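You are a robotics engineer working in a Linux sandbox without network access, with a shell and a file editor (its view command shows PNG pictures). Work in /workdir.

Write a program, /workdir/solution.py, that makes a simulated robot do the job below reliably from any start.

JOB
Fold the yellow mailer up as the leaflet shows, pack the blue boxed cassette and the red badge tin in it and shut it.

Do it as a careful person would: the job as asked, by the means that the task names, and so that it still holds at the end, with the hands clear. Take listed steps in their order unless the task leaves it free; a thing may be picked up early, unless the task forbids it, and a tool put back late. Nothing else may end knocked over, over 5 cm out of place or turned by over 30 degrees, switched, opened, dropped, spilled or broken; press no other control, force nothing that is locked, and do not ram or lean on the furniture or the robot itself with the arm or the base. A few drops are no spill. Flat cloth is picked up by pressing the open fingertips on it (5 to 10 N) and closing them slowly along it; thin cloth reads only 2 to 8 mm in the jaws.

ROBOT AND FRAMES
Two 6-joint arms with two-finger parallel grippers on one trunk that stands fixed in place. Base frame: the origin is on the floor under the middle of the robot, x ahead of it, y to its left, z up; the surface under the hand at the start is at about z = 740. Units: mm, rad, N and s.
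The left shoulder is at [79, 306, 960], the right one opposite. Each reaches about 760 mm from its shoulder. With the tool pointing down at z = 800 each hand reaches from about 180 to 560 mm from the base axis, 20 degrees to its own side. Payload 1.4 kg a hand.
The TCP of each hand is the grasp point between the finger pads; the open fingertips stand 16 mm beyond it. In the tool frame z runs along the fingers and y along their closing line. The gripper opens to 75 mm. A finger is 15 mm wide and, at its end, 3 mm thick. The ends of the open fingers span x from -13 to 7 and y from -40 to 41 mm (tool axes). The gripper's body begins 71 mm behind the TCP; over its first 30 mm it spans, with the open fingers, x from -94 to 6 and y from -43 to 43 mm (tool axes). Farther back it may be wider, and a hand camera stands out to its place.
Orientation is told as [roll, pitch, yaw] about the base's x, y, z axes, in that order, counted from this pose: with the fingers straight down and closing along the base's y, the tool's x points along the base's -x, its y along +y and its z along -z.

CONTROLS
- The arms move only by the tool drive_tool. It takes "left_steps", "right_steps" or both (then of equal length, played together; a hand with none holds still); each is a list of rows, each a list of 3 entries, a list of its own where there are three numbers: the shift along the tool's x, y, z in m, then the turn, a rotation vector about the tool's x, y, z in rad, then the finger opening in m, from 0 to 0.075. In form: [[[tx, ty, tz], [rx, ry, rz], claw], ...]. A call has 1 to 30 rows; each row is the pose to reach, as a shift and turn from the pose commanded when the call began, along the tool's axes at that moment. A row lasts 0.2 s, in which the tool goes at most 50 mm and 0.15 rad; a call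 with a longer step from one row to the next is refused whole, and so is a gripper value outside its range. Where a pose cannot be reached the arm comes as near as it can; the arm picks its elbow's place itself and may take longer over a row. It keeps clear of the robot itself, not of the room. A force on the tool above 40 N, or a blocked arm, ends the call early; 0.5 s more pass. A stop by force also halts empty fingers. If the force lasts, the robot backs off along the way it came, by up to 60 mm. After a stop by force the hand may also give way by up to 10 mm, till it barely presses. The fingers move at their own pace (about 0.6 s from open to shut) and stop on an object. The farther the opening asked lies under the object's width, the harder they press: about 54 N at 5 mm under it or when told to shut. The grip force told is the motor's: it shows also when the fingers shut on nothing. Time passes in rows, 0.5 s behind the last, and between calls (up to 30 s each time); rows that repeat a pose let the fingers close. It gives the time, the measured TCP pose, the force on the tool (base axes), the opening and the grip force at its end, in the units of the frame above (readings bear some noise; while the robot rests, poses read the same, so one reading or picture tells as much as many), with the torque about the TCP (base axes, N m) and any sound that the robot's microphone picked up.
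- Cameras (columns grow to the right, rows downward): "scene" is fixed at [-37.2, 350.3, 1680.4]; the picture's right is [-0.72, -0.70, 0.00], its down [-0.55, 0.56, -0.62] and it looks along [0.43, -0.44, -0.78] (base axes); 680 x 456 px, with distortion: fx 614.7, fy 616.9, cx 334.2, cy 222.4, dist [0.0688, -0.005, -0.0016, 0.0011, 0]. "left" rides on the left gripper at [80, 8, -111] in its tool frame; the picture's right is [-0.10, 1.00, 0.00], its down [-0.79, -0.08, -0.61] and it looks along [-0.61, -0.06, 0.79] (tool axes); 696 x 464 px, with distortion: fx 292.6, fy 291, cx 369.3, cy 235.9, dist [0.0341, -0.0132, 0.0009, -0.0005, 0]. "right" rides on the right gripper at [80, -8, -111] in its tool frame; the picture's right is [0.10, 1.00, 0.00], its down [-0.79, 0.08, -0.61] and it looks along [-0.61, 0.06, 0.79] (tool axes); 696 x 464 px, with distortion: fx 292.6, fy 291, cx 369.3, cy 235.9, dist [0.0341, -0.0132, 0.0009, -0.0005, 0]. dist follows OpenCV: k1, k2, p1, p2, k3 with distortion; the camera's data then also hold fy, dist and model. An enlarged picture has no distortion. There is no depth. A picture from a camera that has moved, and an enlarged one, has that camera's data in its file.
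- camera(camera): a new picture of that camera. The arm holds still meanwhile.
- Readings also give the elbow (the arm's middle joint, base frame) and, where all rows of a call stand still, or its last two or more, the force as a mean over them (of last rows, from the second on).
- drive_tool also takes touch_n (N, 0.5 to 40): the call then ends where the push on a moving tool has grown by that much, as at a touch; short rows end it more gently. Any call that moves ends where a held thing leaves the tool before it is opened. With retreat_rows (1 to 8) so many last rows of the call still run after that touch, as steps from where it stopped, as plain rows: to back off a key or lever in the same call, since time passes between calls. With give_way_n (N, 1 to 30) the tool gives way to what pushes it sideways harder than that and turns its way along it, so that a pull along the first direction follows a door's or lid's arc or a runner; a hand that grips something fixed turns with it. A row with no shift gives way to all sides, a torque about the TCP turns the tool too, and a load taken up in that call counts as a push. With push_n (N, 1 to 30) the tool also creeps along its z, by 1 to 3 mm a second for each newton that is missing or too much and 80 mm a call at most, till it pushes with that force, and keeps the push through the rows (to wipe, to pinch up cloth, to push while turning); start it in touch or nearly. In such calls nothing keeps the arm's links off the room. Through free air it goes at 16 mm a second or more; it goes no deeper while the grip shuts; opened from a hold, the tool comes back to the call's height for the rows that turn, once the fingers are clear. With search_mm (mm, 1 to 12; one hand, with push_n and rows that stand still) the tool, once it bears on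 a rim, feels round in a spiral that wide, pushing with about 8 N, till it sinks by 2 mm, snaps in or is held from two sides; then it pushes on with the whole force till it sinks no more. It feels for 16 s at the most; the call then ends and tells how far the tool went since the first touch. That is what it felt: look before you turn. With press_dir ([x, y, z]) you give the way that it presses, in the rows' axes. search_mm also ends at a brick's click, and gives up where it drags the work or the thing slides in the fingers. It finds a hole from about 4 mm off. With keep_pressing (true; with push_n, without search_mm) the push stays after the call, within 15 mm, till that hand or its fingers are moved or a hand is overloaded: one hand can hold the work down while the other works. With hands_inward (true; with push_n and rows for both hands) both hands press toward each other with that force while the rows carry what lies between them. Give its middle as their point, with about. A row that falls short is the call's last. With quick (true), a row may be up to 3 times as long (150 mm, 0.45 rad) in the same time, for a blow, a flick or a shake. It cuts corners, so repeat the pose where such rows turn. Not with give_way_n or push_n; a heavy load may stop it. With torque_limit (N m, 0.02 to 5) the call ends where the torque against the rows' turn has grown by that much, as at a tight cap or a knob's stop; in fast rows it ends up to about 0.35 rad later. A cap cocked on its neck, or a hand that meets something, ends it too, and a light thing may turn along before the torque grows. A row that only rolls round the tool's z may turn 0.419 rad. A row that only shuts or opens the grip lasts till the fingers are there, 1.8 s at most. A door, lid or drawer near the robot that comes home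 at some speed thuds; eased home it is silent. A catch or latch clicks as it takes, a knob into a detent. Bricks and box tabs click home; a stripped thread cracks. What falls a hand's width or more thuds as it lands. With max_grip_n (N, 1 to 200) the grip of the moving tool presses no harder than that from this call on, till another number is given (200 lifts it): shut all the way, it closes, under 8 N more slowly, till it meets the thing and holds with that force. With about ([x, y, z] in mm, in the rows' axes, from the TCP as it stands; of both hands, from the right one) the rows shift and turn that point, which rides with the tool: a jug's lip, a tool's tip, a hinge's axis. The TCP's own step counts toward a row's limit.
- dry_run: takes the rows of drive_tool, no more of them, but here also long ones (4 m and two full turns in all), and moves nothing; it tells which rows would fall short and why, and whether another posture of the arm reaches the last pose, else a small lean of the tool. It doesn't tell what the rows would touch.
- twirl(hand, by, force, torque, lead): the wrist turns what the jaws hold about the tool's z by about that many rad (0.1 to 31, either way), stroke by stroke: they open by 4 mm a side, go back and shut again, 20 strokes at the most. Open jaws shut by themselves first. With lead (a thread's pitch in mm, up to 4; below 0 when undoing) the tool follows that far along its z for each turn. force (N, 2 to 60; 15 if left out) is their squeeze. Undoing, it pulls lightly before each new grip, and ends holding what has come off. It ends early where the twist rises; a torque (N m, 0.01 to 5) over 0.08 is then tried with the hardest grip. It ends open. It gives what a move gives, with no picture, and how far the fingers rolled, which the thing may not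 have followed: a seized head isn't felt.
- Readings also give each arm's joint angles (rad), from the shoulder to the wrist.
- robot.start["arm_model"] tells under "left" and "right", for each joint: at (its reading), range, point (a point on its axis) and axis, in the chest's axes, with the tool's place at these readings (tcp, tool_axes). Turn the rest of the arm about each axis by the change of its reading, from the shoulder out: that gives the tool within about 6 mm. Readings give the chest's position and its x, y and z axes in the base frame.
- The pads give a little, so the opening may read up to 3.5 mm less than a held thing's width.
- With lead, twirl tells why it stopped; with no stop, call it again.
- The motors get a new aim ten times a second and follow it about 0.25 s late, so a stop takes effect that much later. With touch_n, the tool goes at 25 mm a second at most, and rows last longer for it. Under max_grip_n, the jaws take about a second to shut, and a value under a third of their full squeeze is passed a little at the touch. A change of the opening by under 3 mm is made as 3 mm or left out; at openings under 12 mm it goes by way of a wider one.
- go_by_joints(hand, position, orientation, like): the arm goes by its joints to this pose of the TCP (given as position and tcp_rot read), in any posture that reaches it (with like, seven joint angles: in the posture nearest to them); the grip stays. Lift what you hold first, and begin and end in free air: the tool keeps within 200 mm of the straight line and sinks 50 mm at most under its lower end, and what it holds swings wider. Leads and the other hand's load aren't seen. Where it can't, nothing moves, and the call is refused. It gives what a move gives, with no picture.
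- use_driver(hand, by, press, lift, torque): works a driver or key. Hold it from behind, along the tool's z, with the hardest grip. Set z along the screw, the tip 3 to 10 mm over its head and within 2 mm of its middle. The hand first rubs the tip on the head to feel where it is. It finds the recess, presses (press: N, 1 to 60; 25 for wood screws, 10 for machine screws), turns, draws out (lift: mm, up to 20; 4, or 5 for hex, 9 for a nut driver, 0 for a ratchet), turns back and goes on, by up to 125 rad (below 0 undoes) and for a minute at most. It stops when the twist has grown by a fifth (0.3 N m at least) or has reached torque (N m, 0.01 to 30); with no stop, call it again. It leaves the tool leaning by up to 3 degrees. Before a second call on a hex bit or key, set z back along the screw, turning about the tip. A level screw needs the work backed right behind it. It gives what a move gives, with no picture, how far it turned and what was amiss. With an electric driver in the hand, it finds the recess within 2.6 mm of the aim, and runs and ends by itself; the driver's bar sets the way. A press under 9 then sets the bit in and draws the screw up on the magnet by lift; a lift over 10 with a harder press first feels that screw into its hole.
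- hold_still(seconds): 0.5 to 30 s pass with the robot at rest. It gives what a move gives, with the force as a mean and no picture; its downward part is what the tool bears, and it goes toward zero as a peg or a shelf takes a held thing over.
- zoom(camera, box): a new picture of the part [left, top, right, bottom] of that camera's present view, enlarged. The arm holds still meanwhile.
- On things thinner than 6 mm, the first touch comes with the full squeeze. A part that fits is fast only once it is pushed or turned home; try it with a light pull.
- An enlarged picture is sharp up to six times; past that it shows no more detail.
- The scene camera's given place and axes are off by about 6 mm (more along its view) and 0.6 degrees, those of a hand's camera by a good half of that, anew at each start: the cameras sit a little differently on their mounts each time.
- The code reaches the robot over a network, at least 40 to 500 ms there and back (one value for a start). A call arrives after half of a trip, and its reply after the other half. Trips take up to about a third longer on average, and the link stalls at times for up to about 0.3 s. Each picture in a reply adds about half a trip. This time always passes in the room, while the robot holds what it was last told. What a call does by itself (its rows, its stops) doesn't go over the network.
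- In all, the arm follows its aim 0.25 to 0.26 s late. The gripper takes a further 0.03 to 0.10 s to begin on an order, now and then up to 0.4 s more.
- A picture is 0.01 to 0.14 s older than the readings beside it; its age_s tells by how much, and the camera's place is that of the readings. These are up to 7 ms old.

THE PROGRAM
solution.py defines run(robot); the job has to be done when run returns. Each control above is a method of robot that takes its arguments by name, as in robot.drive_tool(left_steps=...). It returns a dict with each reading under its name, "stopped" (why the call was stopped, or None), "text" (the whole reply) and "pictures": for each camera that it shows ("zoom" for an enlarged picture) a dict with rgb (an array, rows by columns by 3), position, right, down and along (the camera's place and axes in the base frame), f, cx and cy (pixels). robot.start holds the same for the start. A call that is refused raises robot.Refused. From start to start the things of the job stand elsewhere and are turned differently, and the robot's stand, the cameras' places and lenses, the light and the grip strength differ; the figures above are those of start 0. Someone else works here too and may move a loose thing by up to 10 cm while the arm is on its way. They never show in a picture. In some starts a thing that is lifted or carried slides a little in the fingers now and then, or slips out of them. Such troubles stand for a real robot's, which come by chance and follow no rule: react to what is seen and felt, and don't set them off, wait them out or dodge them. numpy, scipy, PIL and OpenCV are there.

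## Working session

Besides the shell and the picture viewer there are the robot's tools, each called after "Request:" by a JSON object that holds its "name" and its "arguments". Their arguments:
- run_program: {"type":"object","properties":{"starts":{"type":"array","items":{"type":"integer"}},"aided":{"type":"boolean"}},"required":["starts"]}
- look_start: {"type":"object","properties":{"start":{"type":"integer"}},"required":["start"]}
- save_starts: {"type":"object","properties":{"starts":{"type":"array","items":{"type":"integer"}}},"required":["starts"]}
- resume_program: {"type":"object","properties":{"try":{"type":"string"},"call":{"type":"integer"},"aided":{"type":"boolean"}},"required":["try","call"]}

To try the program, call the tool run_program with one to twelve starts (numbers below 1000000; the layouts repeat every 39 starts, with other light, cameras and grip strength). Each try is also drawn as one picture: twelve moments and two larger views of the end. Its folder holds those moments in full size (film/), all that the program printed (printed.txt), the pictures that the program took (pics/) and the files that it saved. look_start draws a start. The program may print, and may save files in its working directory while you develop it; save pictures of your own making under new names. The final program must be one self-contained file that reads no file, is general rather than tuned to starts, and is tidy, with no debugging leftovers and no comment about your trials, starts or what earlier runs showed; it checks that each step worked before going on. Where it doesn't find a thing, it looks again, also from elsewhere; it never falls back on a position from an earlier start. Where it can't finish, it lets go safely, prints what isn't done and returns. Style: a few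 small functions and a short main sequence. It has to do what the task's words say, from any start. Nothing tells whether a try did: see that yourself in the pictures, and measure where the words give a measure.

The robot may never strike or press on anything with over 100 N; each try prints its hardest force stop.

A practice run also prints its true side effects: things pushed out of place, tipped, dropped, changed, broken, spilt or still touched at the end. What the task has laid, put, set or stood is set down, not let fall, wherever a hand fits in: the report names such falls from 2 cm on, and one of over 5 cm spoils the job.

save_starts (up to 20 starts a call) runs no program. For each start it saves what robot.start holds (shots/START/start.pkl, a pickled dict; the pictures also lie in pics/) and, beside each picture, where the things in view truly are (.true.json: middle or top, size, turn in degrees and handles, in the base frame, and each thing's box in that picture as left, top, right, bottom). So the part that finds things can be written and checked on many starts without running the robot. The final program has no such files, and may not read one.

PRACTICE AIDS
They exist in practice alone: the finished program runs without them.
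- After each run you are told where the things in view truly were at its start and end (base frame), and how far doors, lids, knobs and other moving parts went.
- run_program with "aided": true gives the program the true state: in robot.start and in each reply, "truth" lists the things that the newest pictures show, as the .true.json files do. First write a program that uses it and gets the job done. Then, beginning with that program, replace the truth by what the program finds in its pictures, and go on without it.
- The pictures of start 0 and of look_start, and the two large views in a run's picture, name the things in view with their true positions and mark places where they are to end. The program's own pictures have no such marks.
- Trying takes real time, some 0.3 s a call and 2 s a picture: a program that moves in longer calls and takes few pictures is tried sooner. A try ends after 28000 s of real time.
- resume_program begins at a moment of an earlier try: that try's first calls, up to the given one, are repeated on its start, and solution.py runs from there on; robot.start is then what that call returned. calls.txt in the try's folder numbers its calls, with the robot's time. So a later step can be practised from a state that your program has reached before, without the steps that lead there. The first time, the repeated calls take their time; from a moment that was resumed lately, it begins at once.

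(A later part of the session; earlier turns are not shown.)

```bash
cd /workdir && cat dev/e_pack.py
```

```text
# ---------------------------------------------------------------- tin and cassette

PICKER = {'cassette': 'left', 'tin': 'right'}
FLOOR = TABLE + 2 * HALF_CARD


def aside(rig, hand):
    """A pose that leaves all the room in front of the robot to the other arm."""
    return pose_at(shift(330, 0, TABLE), hand, (0, 370, 170), lean=10, pitch=10), 75


def seek(rig, name):
    """Finds the tin or the cassette from close above it, if need be after looking from elsewhere."""
    hand = PICKER[name]
    rig.swing(**{OTHER[hand]: aside(rig, OTHER[hand])})
    lookouts = [(x, SIDE[hand] * y) for y in (300, 470, 130) for x in (340, 470)]
    last = rig.places.get(name)
    for _ in range(12):
        x, y = lookouts.pop(0) if last is None else last[:2, 3]
        rig.swing(**{hand: (raised(hand, pose_at(shift(max(x - 25, 300), y, TABLE), hand, (0, 0, 0)), 135), 75)})
        overlap, posture, last = find_thing(rig.world, rig.view(hand), name)
        print('seek', name, overlap, posture, None if last is None else (last[:2, 3], rotvec(last)[2]), [t for k, t in TRUTH.items() if k.endswith(name)])
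        if overlap > 0.7 and np.linalg.norm(last[:2, 3] - (x, y)) < 40:
            rig.places[name] = last
            return posture, last
        if overlap < 0.3:
            last = None
            if not lookouts:
                break
    raise Failed(f'the {name} is not to be seen')


def grasp(rig, hand, pose, width):
    """Shuts the fingers on a thing from above. Tells whether they hold it."""
    come_down(rig, hand, shift(z=22) @ pose, 75, 55)
    rig.move(speed=12, rest=1, **{hand: shift(z=-30) @ rig.aim(hand)})
    rig.settle(hand, pose)
    rig.move(rest=8, max_grip_n=25, **{hand: (rig.aim(hand), 0)})
    watch(rig, 'grasped', hand)
    return abs(rig.gaps[hand] - width) < 4


def tin_grip(place, yaw=50):
    return pose_at(place, 'right', (0, 0, 5), yaw=yaw)


def park_tin(rig, beyond):
    """Moves the tin to the right where it takes up room that the folding needs."""
    _, place = seek(rig, 'tin')
    if place[1, 3] < beyond + 10:
        return
    if not grasp(rig, 'right', tin_grip(place), 49):
        raise Failed('no tin')
    start, move = rig.aim('right'), shift(y=beyond - place[1, 3])
    rig.move(speed=15, rest=1, right=[shift(z=10) @ start, shift(z=10) @ move @ start, move @ start])
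    rig.move(rest=3, right=(move @ start, 75))
    rig.move(right=shift(z=80) @ move @ start)
    rig.places['tin'] = move @ place


def carry_box(rig, goal):
    """Takes the box, held by its right wall, to a new place."""
    rig.swing(left=aside(rig, 'left'))
    rig.rebase('right')
    move, grip = goal @ inv(rig.world.box()), rig.aim('right')
    rig.move(speed=15, rest=1, right=[shift(z=5) @ grip, shift(z=5) @ move @ grip, shift(z=-2) @ move @ grip])
    rig.move(rest=3, right=(rig.aim('right'), 32))
    rig.move(right=raised('right', rig.aim('right'), 75))
    follow(rig, move, *HANDS)


def pack_cassette(rig):
    """Stands the cassette on its edge at the back wall and lets it down flat along the front finger."""
    hand = 'left'
    _, place = seek(rig, 'cassette')
    grip = pose_at(place, hand, (0, 0, 54), yaw=90)
    if not grasp(rig, hand, grip, 16):
        raise Failed('no cassette')
    spot = rig.spot()

    def standing(ahead, height, tilt):
        return spot @ shift(ahead, 0, height) @ turn(Y, -tilt) @ pose_at(np.eye(4), hand, (0, 0, 46), yaw=90)

    def letting(ahead, height, tilt, opening):
        return pose_at(spot, hand, (ahead, 0, height), lean=-tilt, yaw=90, finger=-opening / 2), opening
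    rig.move(speed=15, left=[shift(z=30) @ grip, raised(hand, grip, 75), standing(5, 78, 12)])
    rig.settle(hand, standing(5, 78, 12))
    watch(rig, 'above', hand)
    rig.move(speed=10, rest=1, left=[standing(22, 40, 20), standing(34, 14, 25), standing(42, 10, 25)])
    rig.press(hand, 4, rest=6)
    watch(rig, 'stood', hand)
    rig.rebase(hand)
    rig.move(speed=4, rest=1, left=[letting(13, 42, 25, 20), letting(-2, 33, 18, 40)])
    watch(rig, 'leaning', hand)
    rig.move(speed=4, rest=1, left=[letting(-18, 26, 10, 48), letting(-33, 24, 2, 50)])
    watch(rig, 'down', hand)
    rig.move(left=[letting(-26, 70, 5, 50), letting(-26, 110, 12, 50)])
    stand_back(rig, hand)
    survey(rig, hand)


def pack_tin(rig):
    hand = 'right'
    _, place = seek(rig, 'tin')
    grip = tin_grip(place)
    if not grasp(rig, hand, grip, 49):
        raise Failed('no tin')
    goal = tin_grip(rig.spot() @ shift(3, 0, HALF_CARD + 17), 90)
    rig.move(speed=20, right=[shift(z=30) @ grip, raised(hand, grip, 80), shift(-5, 0, 62) @ goal])
    rig.settle(hand, shift(-5, 0, 62) @ goal)
    rig.move(speed=10, rest=1, right=shift(z=6) @ goal)
    rig.press(hand, 4, rest=6)
    watch(rig, 'stood', hand)
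    rig.move(rest=4, right=(rig.aim(hand), 62))
    let_up(rig, hand, height=80)
    stand_back(rig, hand)
    survey(rig, hand)


# ---------------------------------------------------------------- the lid

def lid_spot(rig):
    """Like spot, but on the lid's crease with z along the lid."""
    return rig.world.panels()['lid'] @ shift(y=114.8) @ turn(X, -90) @ turn(Z, 90)


def wing_pose(spot, hand, out, forward, opening, turned=0):
    """The pose with the front fingertip so far out from a wing's crease and in front of the lid."""
    swung = turn(Z, SIDE[hand] * turned, (0, 72 * SIDE[hand], 0))
    return pose_at(spot @ swung, hand, (-forward, 72 + out, 52), yaw=90, pitch=65, finger=-opening / 2), opening


def twist_wing(rig, hand):
    """Gives a wing its first bend between both fingers, so that the loose lid is not pushed away."""
    spot = lid_spot(rig)
    rig.swing(**{hand: wing_pose(spot, hand, 85, 25, 50)})
    rig.move(speed=15, rest=1, **{hand: wing_pose(spot, hand, 14, 25, 50)})
    rig.move(rest=4, **{hand: wing_pose(spot, hand, 14, 3, 6)})
    watch(rig, 'forked', hand)
    rig.move(speed=8, rest=15, **{hand: [wing_pose(spot, hand, 14, 3, 6, a) for a in np.linspace(15, 100, 7)]})
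    watch(rig, 'twisted', hand)
    rig.move(speed=12, **{hand: [wing_pose(spot, hand, 18, 12, 30, 75), wing_pose(spot, hand, 25, 20, 45, 45),
                                 wing_pose(spot, hand, 85, 20, 45, 35)]})
    rig.world.expect(('wing', MAILER_SIDE[hand]), 45, 10)
    rig.world.doubt(2 + NAMES.index('lid'), 6)
    survey(rig, hand, moved=(3, 3, 1))


def squeeze_wing(rig, hand, gap):
    """Pushes a wing round with the front finger and squeezes it against the lid, which the other finger backs."""
    spot, name = lid_spot(rig), ('wing', MAILER_SIDE[hand])

    def holding(radius, angle):
        out, forward = behind(radius, angle)
        return wing_pose(spot, hand, out, forward, max(forward, 0) + 16)
    first = rig.world.angle(name) - 25
    rig.swing(**{hand: holding(85, min(first, 25))})
    rig.move(speed=15, **{hand: holding(42, first)})
    rig.settle(hand, holding(42, first)[0])
    rig.move(speed=8, rest=1, **{hand: [holding(np.interp(a, (30, 90), (42, 36)), a) for a in np.linspace(first, 135, 8)[1:]]})
    rig.settle(hand, holding(36, 135)[0], gain=1)
    watch(rig, 'wing', hand)
    lag = rig.aim(hand) @ inv(holding(36, 135)[0])
    rig.move(speed=5, rest=6, max_grip_n=30, **{hand: (lag @ wing_pose(spot, hand, -33, gap - 1.5, gap)[0], gap)})
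    rig.wait(10)
    watch(rig, 'squeezed', hand)
    rig.move(speed=10, **{hand: [holding(36, a) for a in (135, 110, 85)] + [wing_pose(spot, hand, 90, 36, 56)]})
    rig.world.expect(name, 98, 8)
    rig.world.doubt(2 + NAMES.index('lid'), 8)
    stand_back(rig, hand)
    survey(rig, hand, moved=(4, 4, 2))


def fold_wings(rig):
    for hand in HANDS:
        hold_wall(rig, OTHER[hand])
        twist_wing(rig, hand)
        set_crease(rig, ('wing', MAILER_SIDE[hand]), lambda angle: squeeze_wing(rig, hand, 3 + 33 * np.sin(np.radians(angle))), 164, (87, 100))
        release_wall(rig, OTHER[hand])


def hold_rim(rig, hand):
    """Presses the box down by the top of a side wall, clear of the lid's way."""
    pose = pose_at(rig.spot(), hand, (-12, 79, 64), lean=42, pitch=10)
    come_down(rig, hand, shift(y=25 * SIDE[hand]) @ pose, 0, 40)
    rig.move(speed=8, rest=1, **{hand: shift(z=5) @ pose})
    rig.settle(hand, shift(z=5) @ pose, within=1)
    rig.press(hand, 22, rest=9, keep_pressing=True)
    watch(rig, 'rim', hand)


def shut_lid(rig):
    hand, holder = HANDS
    survey(rig, holder, moved=(3, 3, 1))
    hold_rim(rig, holder)
    survey(rig, hand, moved=(3, 3, 1))
    spot, lid, tuck = rig.spot(), rig.world.angle('lid') + rig.world.angle('back') - 90, rig.world.angle('tuck')

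    def tip(point, aside=-25):
        return spot @ shift(point[0], aside, point[1]) @ turn(Y, -35) @ pose_at(np.eye(4), hand, (0, 0, 2.5), yaw=90, pitch=30)

    def on_lid(lid, along, off=0):
        return (54, 60.8) + polar(along, 90 + lid) + polar(off, lid)

    def on_tuck(lid, tuck):
        slope = max(lid + tuck, 53)
        return on_lid(lid, 104.7) + polar(55.7, 90 + lid + tuck) - polar(17, 90 + slope) + polar(4.4, slope)
    rig.swing(left=(tip(on_tuck(lid, tuck) + (-20, 65), 40), 0))
    rig.move(left=[tip(on_tuck(lid, tuck) + (15, 30)), tip(on_tuck(lid, tuck - 12))])
    rig.settle(hand, tip(on_tuck(lid, tuck - 12)))
    rig.track(hand, [tip(on_tuck(lid, a)) for a in np.linspace(tuck, 112, 6)[1:]]
              + [tip(on_tuck(a, 112)) for a in np.linspace(lid, 69, 8)])
    rig.move(speed=10, left=[tip((-62, 72)), tip((-68, 110)), tip(on_lid(68, 88, 18), 0)])
    watch(rig, 'free', hand)
    rig.move(speed=6, rest=1, left=[tip(on_lid(a, 88, 3), 0) for a in (72, 80, 86)])
    watch(rig, 'low', hand)
    rig.press(hand, 12, rest=20)
    watch(rig, 'shut', hand)
    let_up(rig, hand, holder, height=60)
    rig.world.expect('lid', 90, 3)
    rig.world.expect('tuck', 90, 3)
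    stand_back(rig, *HANDS)
    survey(rig, *HANDS)
```

Request:
{"name": "resume_program", "arguments": {"try": "047_start1", "call": 402, "aided": true}}

```text
start 1: the program ran to its end; ended at 1046 s after 159 calls; force stops 1, the hardest at 46 N; side effects: tape mailer lid is still touched; tape mailer right dust is still touched; tape mailer right roll is still touched; picture: runs/049_start1/film.png
truly, at the start (base frame, mm): yellow mailer middle [380.0, -99.0, 741.0], turned -87.0 degrees; blue boxed cassette middle [346.0, 243.0, 783.0], turned -89.0 degrees; yellow mailer inside top [384.0, -98.0, 743.0], turned -87.0 degrees; red badge tin middle [313.0, -359.0, 749.0], turned 164.0 degrees; yellow mailer left front ear middle [290.0, 0.0, 741.0], turned to -0.0 degrees (shut 90.0, open 0.0); yellow mailer left wall top middle [371.0, 49.0, 741.0], turned to 0.0 degrees (shut 90.0, open 0.0); yellow mailer left inner wall middle [369.0, 82.0, 741.0], turned to 0.0 degrees (shut 90.0, open 0.0); yellow mailer left outer wall middle [373.0, 15.0, 741.0], turned to -0.0 degrees (shut 90.0, open 0.0); yellow mailer right front ear middle [303.0, -207.0, 741.0], turned to -0.0 degrees (shut 90.0, open 0.0); yellow mailer right outer wall middle [387.0, -213.0, 741.0], turned to -0.0 degrees (shut 90.0, open 0.0); yellow mailer right wall top middle [389.0, -246.0, 741.0], turned to 0.0 degrees (shut 90.0, open 0.0); yellow mailer front wall middle [296.0, -104.0, 741.0], turned to 0.0 degrees (shut 90.0, open 0.0); yellow mailer right inner wall middle [391.0, -280.0, 741.0], turned to 0.0 degrees (shut 90.0, open 0.0); yellow mailer left back ear middle [456.0, 10.0, 741.0], turned to 0.0 degrees (shut 90.0, open 0.0); yellow mailer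 right back ear middle [469.0, -197.0, 741.0], turned to 0.0 degrees (shut 90.0, open 0.0); cassette stand middle [346.0, 243.0, 750.0], turned -89.0 degrees
truly, at the end (base frame, mm): yellow mailer middle [403.0, -12.0, 742.0], turned -92.0 degrees; blue boxed cassette middle [420.0, -2.0, 751.0], turned -92.0 degrees; yellow mailer inside top [407.0, -12.0, 743.0], turned -92.0 degrees; red badge tin middle [407.0, -13.0, 769.0], turned -157.0 degrees; yellow mailer right wall top middle [400.0, -93.0, 802.0], turned to 95.3 degrees (shut 90.0, open 0.0); yellow mailer right lid wing middle [402.0, -67.0, 799.0], turned to 138.9 degrees (shut 90.0, open 0.0); yellow mailer right inner wall middle [400.0, -89.0, 772.0], turned to 85.0 degrees (shut 90.0, open 0.0); yellow mailer right outer wall middle [400.0, -96.0, 772.0], turned to 89.5 degrees (shut 90.0, open 0.0); yellow mailer tuck flap middle [333.0, -10.0, 811.0], turned to 40.7 degrees (shut 90.0, open 0.0); yellow mailer right front ear middle [370.0, -91.0, 771.0], turned to 89.5 degrees (shut 90.0, open 0.0); yellow mailer lid middle [407.0, -13.0, 813.0], turned to 79.8 degrees (shut 90.0, open 0.0); yellow mailer front wall middle [349.0, -10.0, 772.0], turned to 89.6 degrees (shut 90.0, open 0.0); yellow mailer back wall middle [458.0, -14.0, 772.0], turned to 88.2 degrees (shut 90.0, open 0.0); yellow mailer left lid wing middle [405.0, 60.0, 792.0], turned to 88.6 degrees (shut 90.0, open 0.0); yellow mailer left wall top middle [406.0, 68.0, 803.0], turned to 86.7 degrees (shut 90.0, open 0.0); yellow mailer left outer wall middle [406.0, 71.0, 772.0], turned to 89.5 degrees (shut 90.0, open 0.0)
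truly, parts that move: yellow mailer left front ear turns from 90 (shut) to 0 (open) degrees: -0 at the start, -0 to 89.8 on the way, 89.5 at the end; yellow mailer left wall top turns from 90 (shut) to 0 (open) degrees: 0 at the start, 0 to 87.5 on the way, 86.7 at the end; yellow mailer left inner wall turns from 90 (shut) to 0 (open) degrees: 0 at the start, 0 to 93.5 on the way, 92.8 at the end; yellow mailer left outer wall turns from 90 (shut) to 0 (open) degrees: -0 at the start, -0 to 90.3 on the way, 89.5 at the end; yellow mailer right front ear turns from 90 (shut) to 0 (open) degrees: -0 at the start, -0 to 90.1 on the way, 89.5 at the end; yellow mailer right outer wall turns from 90 (shut) to 0 (open) degrees: -0 at the start, -0 to 90.4 on the way, 89.5 at the end; yellow mailer right wall top turns from 90 (shut) to 0 (open) degrees: 0 at the start, 0 to 95.3 on the way, 95.3 at the end; yellow mailer front wall turns from 90 (shut) to 0 (open) degrees: 0 at the start, 0 to 89.6 on the way, 89.6 at the end
```

```bash
cd /workdir && cat dev/c_rig.py && cat dev/dbg.py
```

```text
# ---------------------------------------------------------------- moving and looking

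HANDS = ('left', 'right')
SIDE = {'left': 1, 'right': -1}
OTHER = {'left': 'right', 'right': 'left'}


def pose_at(spot, hand, point, lean=0, pitch=0, yaw=0, finger=0):
    """The tool pose with the fingertips at a point (ahead, to the hand's own side, up) from spot.

    The hand leans to its own side, pitches toward its camera and yaws inward. With finger, the point
    is not between the tips but so far toward the outer one.
    """
    s = SIDE[hand]
    return (spot @ shift(point[0], s * point[1], point[2]) @ turn(Z, -s * yaw) @ turn(X, -s * lean)
            @ turn(Y, -pitch) @ frame(TOOL_DOWN) @ shift(-1.5, -s * finger, -TIP))


class Rig:
    """The robot, driven in true poses."""

    def __init__(self, robot):
        self.robot, self.world = robot, World(robot.start)
        self.note(robot.start)
        self.command = dict(self.joints)
        self.opening = {h: 75.0 for h in HANDS}
        self.carrying, self.places = False, {}

    def note(self, reply):
        self.reply = reply
        self.gaps = {h: reply[h + '_finger_gap'] for h in HANDS}
        self.joints = {h: chain.solve(read_pose(reply, h), np.degrees(reply[h + '_joint angles'])[JOINTS])[0]
                       for h, chain in self.world.chains.items()}

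    def pose(self, hand):
        return self.world.tool(hand, self.joints[hand])

    def tip(self, hand):
        return carry(self.pose(hand), (1.5, 0, TIP))

    def aim(self, hand):
        return self.world.tool(hand, self.command[hand])

    def readings_for(self, hand, pose, near):
        """The joint readings at which the tool truly has this pose."""
        offsets = self.world.x[self.world.OFFSETS[hand]]
        q, miss = self.world.chains[hand].solve(pose, near + offsets)
        if miss > 1:
            raise Failed(f'the {hand} hand cannot reach {np.round(pose[:3, 3])}')
        return q - offsets

    def play(self, tracks, **options):
        """Plays rows of (joint readings, opening) for one hand or both. Tells why it stopped, if it did."""
        chains = self.world.chains
        while len(next(iter(tracks.values()))):
            leap = np.array([apart(chains[h].pose(self.command[h]), chains[h].pose(t[0][0])) for h, t in tracks.items()])
            count, steps = int((leap / (45, 8)).max()), {}
            tracks = {h: [(q, t[0][1]) for q in np.linspace(self.command[h], t[0][0], count + 2)[1:-1]] + t
                      for h, t in tracks.items()}
            for hand, track in tracks.items():
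                moves = [inv(chains[hand].pose(self.command[hand])) @ chains[hand].pose(q) for q, _ in track[:30]]
                steps[hand + '_steps'] = [[(t[:3, 3] / 1000).tolist(), np.radians(rotvec(t)).tolist(), gap / 1000]
                                          for t, (_, gap) in zip(moves, track)]
                self.command[hand], self.opening[hand] = track[:30][-1]
            self.note(self.robot.drive_tool(**steps, **options))
            stopped, done = self.reply['stopped'], 30
            short = [h for h in tracks if f'{h} hand out of reach' in self.reply['text']]
            self.command.update({h: self.joints[h] for h in (tracks if stopped else short)})
            if stopped and 'held thing' in stopped and not self.carrying:
                done = 1 + np.argmin(sum(abs(np.array([q for q, _ in t[:30]]) - self.joints[h]).sum(1) for h, t in tracks.items()))
            elif stopped and 'touch_n' not in options:
                raise Failed(stopped)
            elif stopped or short:
                return stopped or 'out of reach'
            tracks = {h: t[done:] for h, t in tracks.items()}
        return None

    def move(self, speed=25, rest=0, left=None, right=None, **options):
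        """Straight moves through waypoints, each a pose or (pose, opening); speed is in mm a row."""
        routes = {h: r if isinstance(r, list) else [r] for h, r in zip(HANDS, (left, right)) if r is not None}
        now = {h: (self.aim(h), self.opening[h]) for h in routes}
        tracks = {h: [] for h in routes}
        for k in range(max(map(len, routes.values()))):
            goals = {h: r[min(k, len(r) - 1)] for h, r in routes.items()}
            goals = {h: g if isinstance(g, tuple) else (g, now[h][1]) for h, g in goals.items()}
            spans = np.array([apart(now[h][0], goals[h][0]) for h in routes])
            count = int(np.ceil(max(spans[:, 0].max() / speed, spans[:, 1].max() / min(7, 0.6 * speed), 0.01)))
            for h, track in tracks.items():
                (a, gap_a), (b, gap_b) = now[h], goals[h]
                for part in np.arange(1, count + 1) / count:
                    q = self.readings_for(h, between(a, b, part), track[-1][0] if track else self.command[h])
                    track.append((q, gap_a + (gap_b - gap_a) * part))
            now = goals
        return self.play({h: t + t[-1:] * rest for h, t in tracks.items()}, **options)

    def swing(self, left=None, right=None):
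        """Goes through free air, joint by joint, to a pose or (pose, opening)."""
        goals = {h: g if isinstance(g, tuple) else (g, self.opening[h])
                 for h, g in zip(HANDS, (left, right)) if g is not None}
        ends = {h: self.readings_for(h, g[0], self.world.chains[h].zero) for h, g in goals.items()}
        count = 2
        for h, end in ends.items():
            poses = [self.world.chains[h].pose(q) for q in np.linspace(self.command[h], end, 11)]
            count = max(count, int(np.ceil(10 * (np.array([apart(*p) for p in zip(poses, poses[1:])]) / (42, 7.5)).max())))
        self.play({h: [(q, goals[h][1]) for q in np.linspace(self.command[h], end, count + 1)[1:]]
                   for h, end in ends.items()}, **({} if self.carrying else {'max_grip_n': 200}))
        for h in ends:
            distance, angle = apart(self.pose(h), self.aim(h))
            if distance > 12 or angle > 5:
                self.command[h] = self.joints[h]

    def settle(self, hand, pose, within=2, gain=0.5):
        """Creeps on till the tool is at the pose. In free air it overshoots; against a load the gain may be 1."""
        for _ in range(3):
            error = pose[:3, 3] - self.pose(hand)[:3, 3]
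            if np.linalg.norm(error) < within:
                break
            self.move(rest=1, **{hand: shift(*np.clip(gain * error, -12, 12)) @ self.aim(hand)})

    def track(self, hand, poses, speed=8):
        """Goes through poses against a load, leading by as much as the tool has trailed so far."""
        lead = np.zeros(3)
        for pose in poses:
            self.move(speed=speed, rest=1, **{hand: shift(*lead) @ pose})
            lead = np.clip(lead + 0.8 * (pose[:3, 3] - self.pose(hand)[:3, 3]), (-25, -25, -8), (25, 25, 8))
            watch(self, 'track', hand)

    def press(self, hand, force, route=None, rest=7, **options):
        """Presses straight down, on the spot or along a route."""
        self.move(rest=rest, push_n=force, press_dir=(-self.aim(hand)[2, :3]).tolist(),
                  **{hand: self.aim(hand) if route is None else route}, **options)

    def wait(self, seconds):
        for part in np.diff([*range(0, seconds, 30), seconds]):
            self.note(self.robot.hold_still(seconds=int(part)))

    def rebase(self, hand):
        """Pressing shifts the commanded pose by an unknown amount; this sets it anew, in free air."""
        pose = self.world.chains[hand].pose(self.joints[hand])
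        self.command[hand] = self.joints[hand]
        angles = Rotation.from_matrix(pose[:3, :3] @ TOOL_DOWN).as_euler('xyz')
        self.note(self.robot.go_by_joints(hand=hand, position=pose[:3, 3].tolist(), orientation=angles.tolist()))

    def spot(self):
        """The mailer's frame, turned by quarter turns so that its x points away from the robot."""
        return self.world.box() @ turn(Z, -90 * np.round(self.world.x[2] / 90))

    def view(self, camera):
        """A new picture; the scene camera's is enlarged about the mailer."""
        if camera == 'scene':
            whole = View(camera, self.robot.start['pictures'][camera], self.joints, self.gaps)
            corners = [carry(t, np.c_[PANELS[n][3], 0 * PANELS[n][3][:, 0]]) for n, t in self.world.panels().items()]
            pixels = whole.project(self.world.camera(whole), np.concatenate(corners))
            box = np.r_[np.maximum(pixels.min(0) - 25, 0), np.minimum(pixels.max(0) + 25, whole.size)]
            picture = self.robot.zoom(camera=camera, box=box.astype(int).tolist())['pictures']['zoom']
        else:
            picture = self.robot.camera(camera=camera)['pictures'][camera]
        return View(camera, picture, self.joints, self.gaps)

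    def look(self, *cameras):
        return self.world.locate([self.view(c) for c in cameras])


def overlay(world, view, scale=1):
    im = np.clip(view.rgb, 0, 255)
    im = (255 * (im / 255) ** 0.8).astype(np.uint8)
    if scale != 1: im = cv2.resize(im, None, fx=scale, fy=scale, interpolation=cv2.INTER_CUBIC)
    mask = world.hand_mask(view)
    _, _, pixels, across = world.edges(view, mask, world.x, world.camera(view))
    if len(pixels):
        off, hit = find_edges(view, pixels, across, np.full(len(pixels), 3.0))
        for p, o, h in zip(pixels, off, hit):
            cv2.circle(im, tuple(np.round((p + .5) * scale - .5).astype(int)), 1, (0, 0, 255) if h and abs(o) < 1.8 else (255, 0, 0), -1)
    cs, _ = cv2.findContours(mask, cv2.RETR_LIST, cv2.CHAIN_APPROX_SIMPLE)
    cv2.drawContours(im, [(c * scale).astype(np.int32) for c in cs], -1, (0, 160, 0), 1)
    return im[..., ::-1]


import pickle, copy
np.set_printoptions(suppress=True, precision=1, linewidth=220)
TRUTH = {}


def short(n):
    return n if isinstance(n, str) else n[0] + ('R' if n[1] > 0 else 'L')


class Spy:
    """Wraps the robot in development: numbers calls, keeps the truth."""
    def __init__(self, robot):
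        self._r = robot; self.start = robot.start; self.n = 0; self.Refused = robot.Refused; self.keep(robot.start)
    def keep(self, r):
        if r.get('pictures') or self.n == 0:
            self.fresh = {t['name'].replace('yellow mailer ', ''): t for t in r.get('truth', [])}
            TRUTH.update(self.fresh)
    def __getattr__(self, name):
        def call(**kw):
            if RIG: record(RIG[0], self.n)
            self.n += 1
            r = getattr(self._r, name)(**kw)
            self.keep(r)
            odd = [l for l in r['text'].split('\n') if not l.startswith(('t:', 'left_', 'right_', 'chest', 'left joints', 'right joints', 'taken', 'stop')) and 'f, cx and cy' not in l]
            if odd or r['stopped']: print(f'   [{self.n}] {name}:', r['stopped'], '|', ' / '.join(odd)[:300])
            return r
        return call


def state(rig, tag=''):
    W = rig.world; s = f'[{rig.robot.n}] {tag}'
    for h in HANDS:
        B = inv(W.box())
        s += f' | {h[0]} tip {carry(B @ rig.pose(h), (1.5, 0, TIP))} aim {carry(B @ rig.aim(h), (1.5, 0, TIP))} dr {apart(rig.pose(h), rig.aim(h))[1]:.1f} F {B[:3,:3] @ rig.reply[h + "_ft_force"]} g {rig.gaps[h]}'
    print(s)


def truth(rig, tag=''):
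    f = rig.robot.fresh
    print(f'[{rig.robot.n}] {tag} TRUTH', {k: t['now'] for k, t in f.items() if 'now' in t and abs(t['now']) > 0.5}, [(k[:4], t['centre'], t['yaw'], t['tilt']) for k, t in f.items() if k in ('yellow mailer', 'blue boxed cassette', 'red badge tin')])


def snap(rig, tag, cams=('scene',)):
    vs = [rig.view(c) for c in cams]
    truth(rig, tag)
    return vs


def save_state(rig, name):
    pickle.dump(({k: v for k, v in rig.world.__dict__.items() if k != 'chains'}, rig.command, rig.opening, rig.robot.n), open(name, 'wb'))


import builtins
_LOG = open('log.txt', 'a') if __name__ != '__main__' else None
def print(*a, **k):
    builtins.print(*a, **k, file=_LOG, flush=True)

_view_init, _fit = View.__init__, World.fit
def _vi(self, camera, picture, joints, gaps):
    _view_init(self, camera, picture, joints, gaps); self.args = (camera, picture, joints, gaps)
View.__init__ = _vi
FITS = [0]
def _f(self, views, *a, **k):
    before = copy.deepcopy(self)
    out = _fit(self, views, *a, **k)
    if _LOG:
        FITS[0] += 1
        pickle.dump((before.__dict__ | {'chains': None}, [v.args for v in views], self.x, dict(TRUTH)), open(f'fit{FITS[0]:03d}.pkl', 'wb'))
        ims = [cv2.copyMakeBorder(i := overlay(self, v), 0, max(0, 464 - i.shape[0]), 0, 0, 0)[:464] for v in views]
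        cv2.imwrite(f'fit{FITS[0]:03d}.jpg', np.hstack(ims))
    return out
World.fit = _f


_play = Rig.play
MOVES = []
def _p(self, tracks, **o):
    out = _play(self, tracks, **o)
    if _LOG:
        with open('moves.pkl', 'ab') as f:
            pickle.dump(dict(n=self.robot.n, out=out, opts=o, command=dict(self.command), joints=dict(self.joints), raw={k: v for k, v in self.reply.items() if k not in ('pictures', 'truth')}, moved=list(tracks)), f)
    return out
Rig.play = _p


RIG = []
def record(rig, n):
    with open('states.pkl', 'ab') as f:
        pickle.dump((n, {k: v for k, v in rig.world.__dict__.items() if k != 'chains'}, {k: v for k, v in rig.__dict__.items() if k not in ('robot', 'world', 'reply')}), f)


def begin(robot):
    spy = Spy(robot)
    pickle.dump(robot.start, open('start.pkl', 'wb'))
    rig = Rig(spy); RIG.append(rig)
    return rig


def states_of(run):
    out = {}
    with open(f'/workdir/runs/{run}/states.pkl', 'rb') as f:
        while True:
            try: n, w, r = pickle.load(f)
            except EOFError: return out
            out[n] = w, r


def resumed(robot, *cands):
    q = np.concatenate([np.degrees(robot.start[h + '_joint angles'])[JOINTS] for h in HANDS])
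    def d(c):
        j = states_of(c[0])[c[1]][1]['joints']
        return abs(np.concatenate([j[h] for h in HANDS]) - q).sum()
    c = min(cands, key=d)
    print('resumed', c, d(c))
    return restore(robot, *c[:2]), c


def restore(robot, run, call):
    import shutil
    start = pickle.load(open(f'/workdir/runs/{run}/start.pkl', 'rb'))
    pickle.dump(start, open('start.pkl', 'wb'))
    spy = Spy(robot); now = spy.start; spy.start = start; spy.n = call
    rig = Rig(spy)
    ss = states_of(run); w, r = ss[call]
    rig.world.__dict__.update(w); rig.__dict__.update(r); rig.reply = now
    if call - 1 in ss and not now['stopped']:
        rig.command, rig.opening = ss[call - 1][1]['command'], ss[call - 1][1]['opening']
    RIG.append(rig)
    return rig


TNAME = {'front': 'front wall', 'back': 'back wall', 'lid': 'lid', 'tuck': 'tuck flap'}
for _s, _w in ((1, 'right'), (-1, 'left')):
    TNAME.update({('front ear', _s): _w + ' front ear', ('back ear', _s): _w + ' back ear', ('wing', _s): _w + ' lid wing',
                  ('outer', _s): _w + ' outer wall', ('top', _s): _w + ' wall top', ('inner', _s): _w + ' inner wall'})
OVERRIDE = [True]
_look = Rig.look
def _l(self, *cams, **kw):
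    seen = {}
    views = []
    for c in cams:
        views.append(self.view(c)); seen.update(self.robot.fresh)
    W = self.world
    out = W.locate(views, **kw)
    s = f'[{self.robot.n}] fit{FITS[0]} {"".join(c[0] for c in cams)} found {np.sum(list(out.values()), 0) if out else 0} box {W.x[:3]}'
    m = seen.get('yellow mailer')
    if m:
        e = W.x[:3] - (*m['centre'][:2], m['yaw']); e[2] = (e[2] + 180) % 360 - 180
        s += f' err {e} tilt {m["tilt"]}'
        if OVERRIDE[0] and (abs(e) > (14, 14, 5)).any():
            W.x[:3] -= e; s += ' OVERRIDE'
    for n in NAMES[1:]:
        t = seen.get(TNAME[n])
        if t and (abs(t['now']) > 1.5 or abs(W.angle(n)) > 1.5):
            s += f' {short(n)} {W.angle(n):.0f}/{t["now"]:.0f}'
            if OVERRIDE[0] and abs(W.angle(n) - t['now']) > 4:
                W.expect(n, t['now'], 1); s += '!'
    print(s)
    return out
Rig.look = _l


def watch(rig, tag, hand, cam=None):
    B = inv(rig.spot()); g = rig.gaps[hand] / 2
    rig.robot.camera(camera=cam or hand)
    f = rig.robot.fresh
    print(f'[{rig.robot.n}]', tag, hand[0], 'tips', carry(B @ rig.pose(hand), [(1.5, -g, TIP), (1.5, g, TIP)]).ravel().round(), 'aim-pose', (carry(B @ rig.aim(hand), (0, 0, TIP)) - carry(B @ rig.pose(hand), (0, 0, TIP))).round(),
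          'F', np.round(rig.reply[hand + '_ft_force']), 'gap', rig.gaps[hand], ' '.join(f'{short(n)}={f[TNAME[n]]["now"]:.0f}' for n in NAMES[1:] if TNAME[n] in f and abs(f[TNAME[n]]['now']) > 1.5 and (abs(f[TNAME[n]]['now'] - 90) > 4 or n[0] == 'wing' or n in ('lid', 'tuck') or rig.world.angle(('outer', -1)) < 45)),
          [(k[:4], t['centre'], t['yaw'], t['tilt']) for k, t in f.items() if k in ('yellow mailer', 'blue boxed cassette', 'red badge tin')])
```

```bash
cd /workdir && ./lg | cut -c1-330
```

```text
runs/049_start1
resumed ('047_start1', 402) 4.426927168342097
[408] fit1 l found [211 308] box [ 390.  -172.2  -91. ] err [-4.   4.8  1. ] tilt 0 front 89/89 back 89/89 lid -24/-25 back earR 90/90 outerR 90/90 topR 90/92 innerR 90/89 outerL 90/90 topL 86/86 innerL 91/93
[416] fit2 lr found [433 670] box [375.4   4.  -88.9] err [-5.6  8.   1.1] tilt 0 lid -25/-25 back earR 90/90 outerR 90/90 topR 90/90 innerR 90/89 back earL 90/90 outerL 90/90 topL 87/86 innerL 91/93
seek cassette 0.9603918827436871 upright (array([328.8, 245.2]), np.float64(2.4629751813555205)) [{'name': 'blue boxed cassette', 'centre': [346.0, 243.0, 783.0], 'size': [109.0, 70.0, 17.0], 'yaw': -89.0, 'tilt': 90, 'foot_top_z': [748.0, 818.0]}]
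[425] grasped l tips [-50. 243.  52. -33. 243.  52.] aim-pose [ 0. -0. -1.] F [-4.  1.  3.] gap 16.6 lid=-25 tuck=22 [('yell', [381.0, -4.0, 741.0], -90.0, 0), ('blue', [346.0, 243.0, 783.0], -88.0, 90)]
[428] above l tips [-13.  -1. 122.   3.  -1. 126.] aim-pose [ 0.  3. -1.] F [-2.  5. -0.] gap 16.6 lid=-25 tuck=22 [('yell', [381.0, -4.0, 741.0], -90.0, 0), ('blue', [383.0, 1.0, 851.0], -90.0, 101)]
[431] stood l tips [13.  1. 46. 28.  1. 53.] aim-pose [ 2. -1.  2.] F [-5.  7.  5.] gap 16.6 lid=-25 [('yell', [381.0, -4.0, 741.0], -90.0, 0), ('blue', [411.0, 3.0, 778.0], -90.0, 115)]
[434] leaning l tips [-0. -1. 34. 37. -1. 47.] aim-pose [-1.  1. -2.] F [-6.  8.  1.] gap 39.7 lid=-25 [('yell', [381.0, -4.0, 741.0], -90.0, 0), ('blue', [404.0, 3.0, 776.0], -89.0, 127)]
[436] down l tips [-31.  -1.  25.  18.  -1.  27.] aim-pose [-1.  1. -1.] F [-5.  6.  2.] gap 48.6 lid=-25 [('yell', [384.0, -5.0, 741.0], -90.0, 0), ('blue', [401.0, 3.0, 751.0], -90.0, 180)]
[439] fit3 l found [249 357] box [373.    2.4 -89.6] err [-11.    7.4   0.4] tilt 0 front 89/89 back 89/89 lid -25/-25 tuck 23/22 topR 91/90 innerR 90/89 back earL 90/90 outerL 90/90 topL 87/86 innerL 91/93
seek tin 0.906810455509771 flat (array([ 310.6, -434.7]), np.float64(0.0)) [{'name': 'red badge tin', 'centre': [313.0, -442.0, 749.0], 'size': [50.0, 50.0, 18.0], 'yaw': 163.0, 'tilt': 0, 'foot_top_z': [740.0, 758.0]}]
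[448] grasped r tips [ -47. -453.    4.  -84. -421.    4.] aim-pose [ 0.  0. -1.] F [-4.  2.  4.] gap 48.6 lid=-25 tuck=22 [('yell', [384.0, -5.0, 741.0], -90.0, 0), ('blue', [401.0, 3.0, 751.0], -90.0, 180), ('red ', [313.0, -442.0, 749.0], 163.0, 0)]
[455] stood r tips [ 27.  -1.  24. -21.  -1.  24.] aim-pose [-0.  1.  5.] F [-6. -6.  8.] gap 48.6 lid=-25 [('yell', [384.0, -5.0, 741.0], -90.0, 0), ('blue', [401.0, 3.0, 751.0], -90.0, 180), ('red ', [387.0, -9.0, 769.0], -156.0, 1)]
[460] fit4 r found [246 319] box [373.5   3.8 -88.1] err [-10.5   8.8   1.9] tilt 0 front 89/89 back 89/89 lid -24/-25 tuck 23/22 back earR 90/90 outerR 90/90 topR 91/90 innerR 90/89 topL 87/86 innerL 91/93
[466] fit5 l found [157 283] box [371.1   4.1 -88.6] err [-11.9   8.1   0.4] tilt 0 front 89/89 back 89/89 lid -25/-25 back earR 90/90 outerR 90/90 topR 91/91 innerR 90/89 back earL 90/90 outerL 90/90 topL 87/86 innerL 91/93
[470] forked l tips [ 72.  87. 105.  78.  87. 102.] aim-pose [ 2. -1.  4.] F [ 2.  1. -3.] gap 6.1 lid=-25 [('yell', [383.0, -4.0, 741.0], -89.0, 0), ('blue', [400.0, 3.0, 751.0], -89.0, 180), ('red ', [386.0, -9.0, 769.0], -155.0, 0)]
[473] twisted l tips [ 65.  68. 114.  64.  74. 115.] aim-pose [-0. -1. -1.] F [-3.  6.  0.] gap 6.1 lid=-23 tuck=22 wingL=93 [('yell', [384.0, -4.0, 742.0], -89.0, 0), ('blue', [400.0, 3.0, 752.0], -89.0, 180), ('red ', [387.0, -9.0, 769.0], -155.0, 0)]
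[475] fit6 l found [128 250] box [375.5   2.2 -88.1] err [-8.5  6.2  0.9] tilt 0 front 89/89 back 89/90 front earR 90/90 back earR 90/90 outerR 90/90 topR 91/91 innerR 90/89 back earL 90/90 wingL 49/48 outerL 90/90 topL 87/86
[482] wing l tips [ 47.  50. 119.  87.  50. 102.] aim-pose [ 2. -2.  1.] F [5. 1. 1.] gap 43.8 lid=-31 tuck=22 wingL=127 [('yell', [384.0, -4.0, 741.0], -89.0, 0), ('blue', [401.0, 3.0, 751.0], -89.0, 180), ('red ', [387.0, -9.0, 769.0], -155.0, 0)]
[485] squeezed l tips [ 64.  39. 113.  75.  39. 109.] aim-pose [ 1. -1. -0.] F [-2.  2.  1.] gap 11.5 lid=-23 tuck=20 wingL=166 [('yell', [384.0, -4.0, 742.0], -89.0, 0), ('blue', [401.0, 3.0, 752.0], -89.0, 180), ('red ', [388.0, -9.0, 769.0], -155.0, 0)]
[488] fit7 l found [252 338] box [370.7  -0.2 -89.4] err [-14.3   3.8  -0.4] tilt 0 OVERRIDE front 89/90 back 89/90 lid -24/-25 back earR 90/90 outerR 90/90 topR 90/91 innerR 90/89 wingL 97/100 outerL 90/90 topL 87/86 innerL 91/93
[497] fit8 r found [214 296] box [377.   -2.2 -88.1] err [-8.   8.8  0.9] tilt 0 front 89/90 back 89/90 lid -24/-25 outerR 90/90 topR 90/90 innerR 90/89 back earL 90/90 wingL 95/88! outerL 90/90 topL 87/87 innerL 91/94
[501] forked r tips [ 78. -87. 103.  72. -87. 106.] aim-pose [2. 1. 3.] F [-2. -0. -1.] gap 6.4 lid=-28 wingR=-2 wingL=88 [('yell', [385.0, -11.0, 741.0], -89.0, 0), ('blue', [402.0, -2.0, 751.0], -89.0, 180), ('red ', [388.0, -13.0, 769.0], -155.0, 0)]
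[504] twisted r tips [ 64. -74. 115.  65. -68. 114.] aim-pose [-0.  1. -1.] F [-3. -6.  0.] gap 5.4 lid=-25 tuck=22 wingR=94 wingL=89 [('yell', [385.0, -11.0, 743.0], -90.0, 1), ('blue', [402.0, -2.0, 752.0], -90.0, 179), ('red ', [389.0, -12.0, 770.0], -155.0, 1)]
[506] fit10 r found 0 box [377.   -2.2 -88.1] err [-8.   8.8  1.9] tilt 0 front 89/90 back 89/90 back earR 90/90 wingR 45/46 outerR 90/90 topR 90/90 front earL 90/90 back earL 90/90 wingL 88/88 outerL 90/90 topL 87/87 innerL 91/93
[513] wing r tips [ 90. -49. 101.  50. -49. 120.] aim-pose [3. 3. 3.] F [-6. -1.  1.] gap 43.8 lid=-31 tuck=22 wingR=133 wingL=89 [('yell', [385.0, -11.0, 742.0], -90.0, 0), ('blue', [403.0, -2.0, 752.0], -90.0, 180), ('red ', [389.0, -13.0, 769.0], -155.0, 0)]
[516] squeezed r tips [ 80. -37. 109.  69. -37. 114.] aim-pose [-0.  2.  1.] F [ 5. -1.  0.] gap 11.5 lid=-27 tuck=19 wingR=169 wingL=88 [('yell', [387.0, -11.0, 741.0], -90.0, 0), ('blue', [404.0, -2.0, 751.0], -89.0, 180), ('red ', [390.0, -13.0, 769.0], -155.0, 0)]
[519] fit11 r found [203 295] box [372.9  -0.2 -87.3] err [-14.1  10.8   2.7] tilt 0 OVERRIDE front 89/90 back 89/90 lid -27/-27 wingR 98/101 outerR 90/90 topR 90/90 innerR 90/89 back earL 90/90 wingL 88/88 outerL 90/90 topL 87/88 innerL 91/93
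[524] fit12 r found [244 325] box [380.2  -3.2 -88.5] err [-6.8  7.8  1.5] tilt 0 lid -26/-27 back earR 90/90 wingR 99/101 outerR 90/90 topR 90/90 innerR 90/89 back earL 90/90 wingL 88/88 outerL 90/90 topL 87/87 innerL 91/93
[531] rim r tips [-11. -61.  54. -11. -61.  54.] aim-pose [  1. -18.  14.] F [-4. -5. 21.] gap 0.0 lid=-27 wingR=101 topR=94 wingL=88 [('yell', [387.0, -10.0, 741.0], -89.0, 0), ('blue', [404.0, 1.0, 751.0], -89.0, 180), ('red ', [391.0, -10.0, 769.0], -155.0, 0)]
[532] fit13 l found [237 345] box [378.2  -4.4 -88.1] err [-8.8  5.6  0.9] tilt 0 front 89/90 back 89/90 lid -26/-27 front earR 90/90 back earR 90/90 wingR 98/101 outerR 90/90 topR 90/94 innerR 90/86! wingL 88/88 topL 87/87 innerL 91/93
[537] track l tips [105. -25. 203. 105. -25. 203.] aim-pose [-1.  0.  1.] F [ 8. -4.  2.] gap 0.0 lid=-22 tuck=29 wingR=101 topR=94 wingL=88 [('yell', [387.0, -10.0, 741.0], -89.0, 0), ('blue', [404.0, 1.0, 751.0], -89.0, 180), ('red ', [391.0, -10.0, 769.0], -155.0, 0)]
[539] track l tips [ 92. -26. 201.  92. -26. 201.] aim-pose [-5.  1. -4.] F [ 6. -4.  3.] gap 0.0 lid=-21 tuck=40 wingR=101 topR=94 wingL=88 [('yell', [387.0, -10.0, 741.0], -89.0, 0), ('blue', [404.0, 1.0, 751.0], -89.0, 180), ('red ', [391.0, -10.0, 769.0], -155.0, 0)]
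[541] track l tips [ 78. -27. 191.  78. -27. 191.] aim-pose [-7.  3. -8.] F [ 5. -3.  3.] gap 0.0 lid=-23 tuck=62 wingR=101 topR=94 wingL=88 [('yell', [387.0, -10.0, 741.0], -89.0, 0), ('blue', [404.0, 1.0, 751.0], -89.0, 180), ('red ', [391.0, -10.0, 769.0], -155.0, 0)]
[543] track l tips [ 70. -27. 179.  70. -27. 179.] aim-pose [ -9.   4. -10.] F [ 5. -3.  4.] gap 0.0 lid=-19 tuck=73 wingR=101 topR=94 wingL=88 [('yell', [387.0, -10.0, 741.0], -89.0, 0), ('blue', [404.0, 1.0, 751.0], -89.0, 180), ('red ', [391.0, -10.0, 769.0], -155.0, 0)]
[545] track l tips [ 69. -28. 174.  69. -28. 174.] aim-pose [-15.   7. -18.] F [ 5. -2.  6.] gap 0.0 lid=-17 tuck=75 wingR=101 topR=94 wingL=88 [('yell', [387.0, -10.0, 741.0], -89.0, 0), ('blue', [404.0, 1.0, 751.0], -89.0, 180), ('red ', [391.0, -10.0, 769.0], -155.0, 0)]
[547] track l tips [ 65. -29. 175.  65. -29. 175.] aim-pose [-16.  10. -19.] F [ 5. -3.  7.] gap 0.0 lid=-15 tuck=74 wingR=101 topR=94 wingL=88 [('yell', [387.0, -10.0, 741.0], -89.0, 0), ('blue', [404.0, 1.0, 751.0], -89.0, 180), ('red ', [391.0, -10.0, 769.0], -155.0, 0)]
[549] track l tips [ 40. -28. 176.  40. -28. 176.] aim-pose [-16.  12. -21.] F [ 3. -3.  6.] gap 0.0 lid=-2 tuck=72 wingR=101 topR=94 wingL=88 [('yell', [387.0, -10.0, 741.0], -89.0, 0), ('blue', [404.0, 1.0, 751.0], -89.0, 180), ('red ', [391.0, -10.0, 769.0], -154.0, 0)]
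[551] track l tips [ 11. -27. 167.  11. -27. 167.] aim-pose [-11.  12. -18.] F [ 0. -2.  8.] gap 0.0 lid=16 tuck=72 wingR=101 topR=94 wingL=88 [('yell', [387.0, -10.0, 741.0], -89.0, 0), ('blue', [404.0, 1.0, 751.0], -89.0, 180), ('red ', [391.0, -10.0, 769.0], -154.0, 0)]
[553] track l tips [-12. -23. 148. -12. -23. 148.] aim-pose [ -6.  10. -11.] F [ 1. -2.  3.] gap 0.0 lid=39 tuck=41 wingR=105 topR=94 wingL=88 [('yell', [387.0, -10.0, 741.0], -89.0, 0), ('blue', [404.0, 1.0, 751.0], -89.0, 180), ('red ', [391.0, -10.0, 769.0], -154.0, 0)]
[555] track l tips [-32. -23. 127. -32. -23. 127.] aim-pose [ 0.  8. -7.] F [-1.  0.  6.] gap 0.0 lid=54 tuck=41 wingR=113 topR=94 wingL=88 [('yell', [387.0, -10.0, 741.0], -89.0, 0), ('blue', [404.0, 1.0, 751.0], -89.0, 180), ('red ', [391.0, -10.0, 769.0], -154.0, 0)]
[557] track l tips [-44. -23. 104. -44. -23. 104.] aim-pose [ 4.  6. -2.] F [-5. -0.  6.] gap 0.0 lid=70 tuck=41 wingR=123 topR=94 wingL=88 [('yell', [387.0, -10.0, 741.0], -89.0, 0), ('blue', [404.0, 1.0, 751.0], -89.0, 180), ('red ', [391.0, -10.0, 769.0], -154.0, 0)]
[559] track l tips [-46. -23.  89. -46. -23.  89.] aim-pose [ 2.  4. -6.] F [-12.   6.  19.] gap 0.0 lid=78 tuck=41 wingR=131 topR=95 innerR=86 wingL=88 [('yell', [387.0, -10.0, 741.0], -89.0, 0), ('blue', [404.0, 1.0, 751.0], -89.0, 180), ('red ', [391.0, -10.0, 769.0], -155.0, 0)]
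   [560] drive_tool: stopped in row 5 (left hand): the force on the tool passed its limit at 46 N (the readings are from after the stop); the commanded pose is now the measured one | 
FAILED stopped in row 5 (left hand): the force on the tool passed its limit at 46 N (the readings are from after the stop); the commanded pose is now the measured one
```

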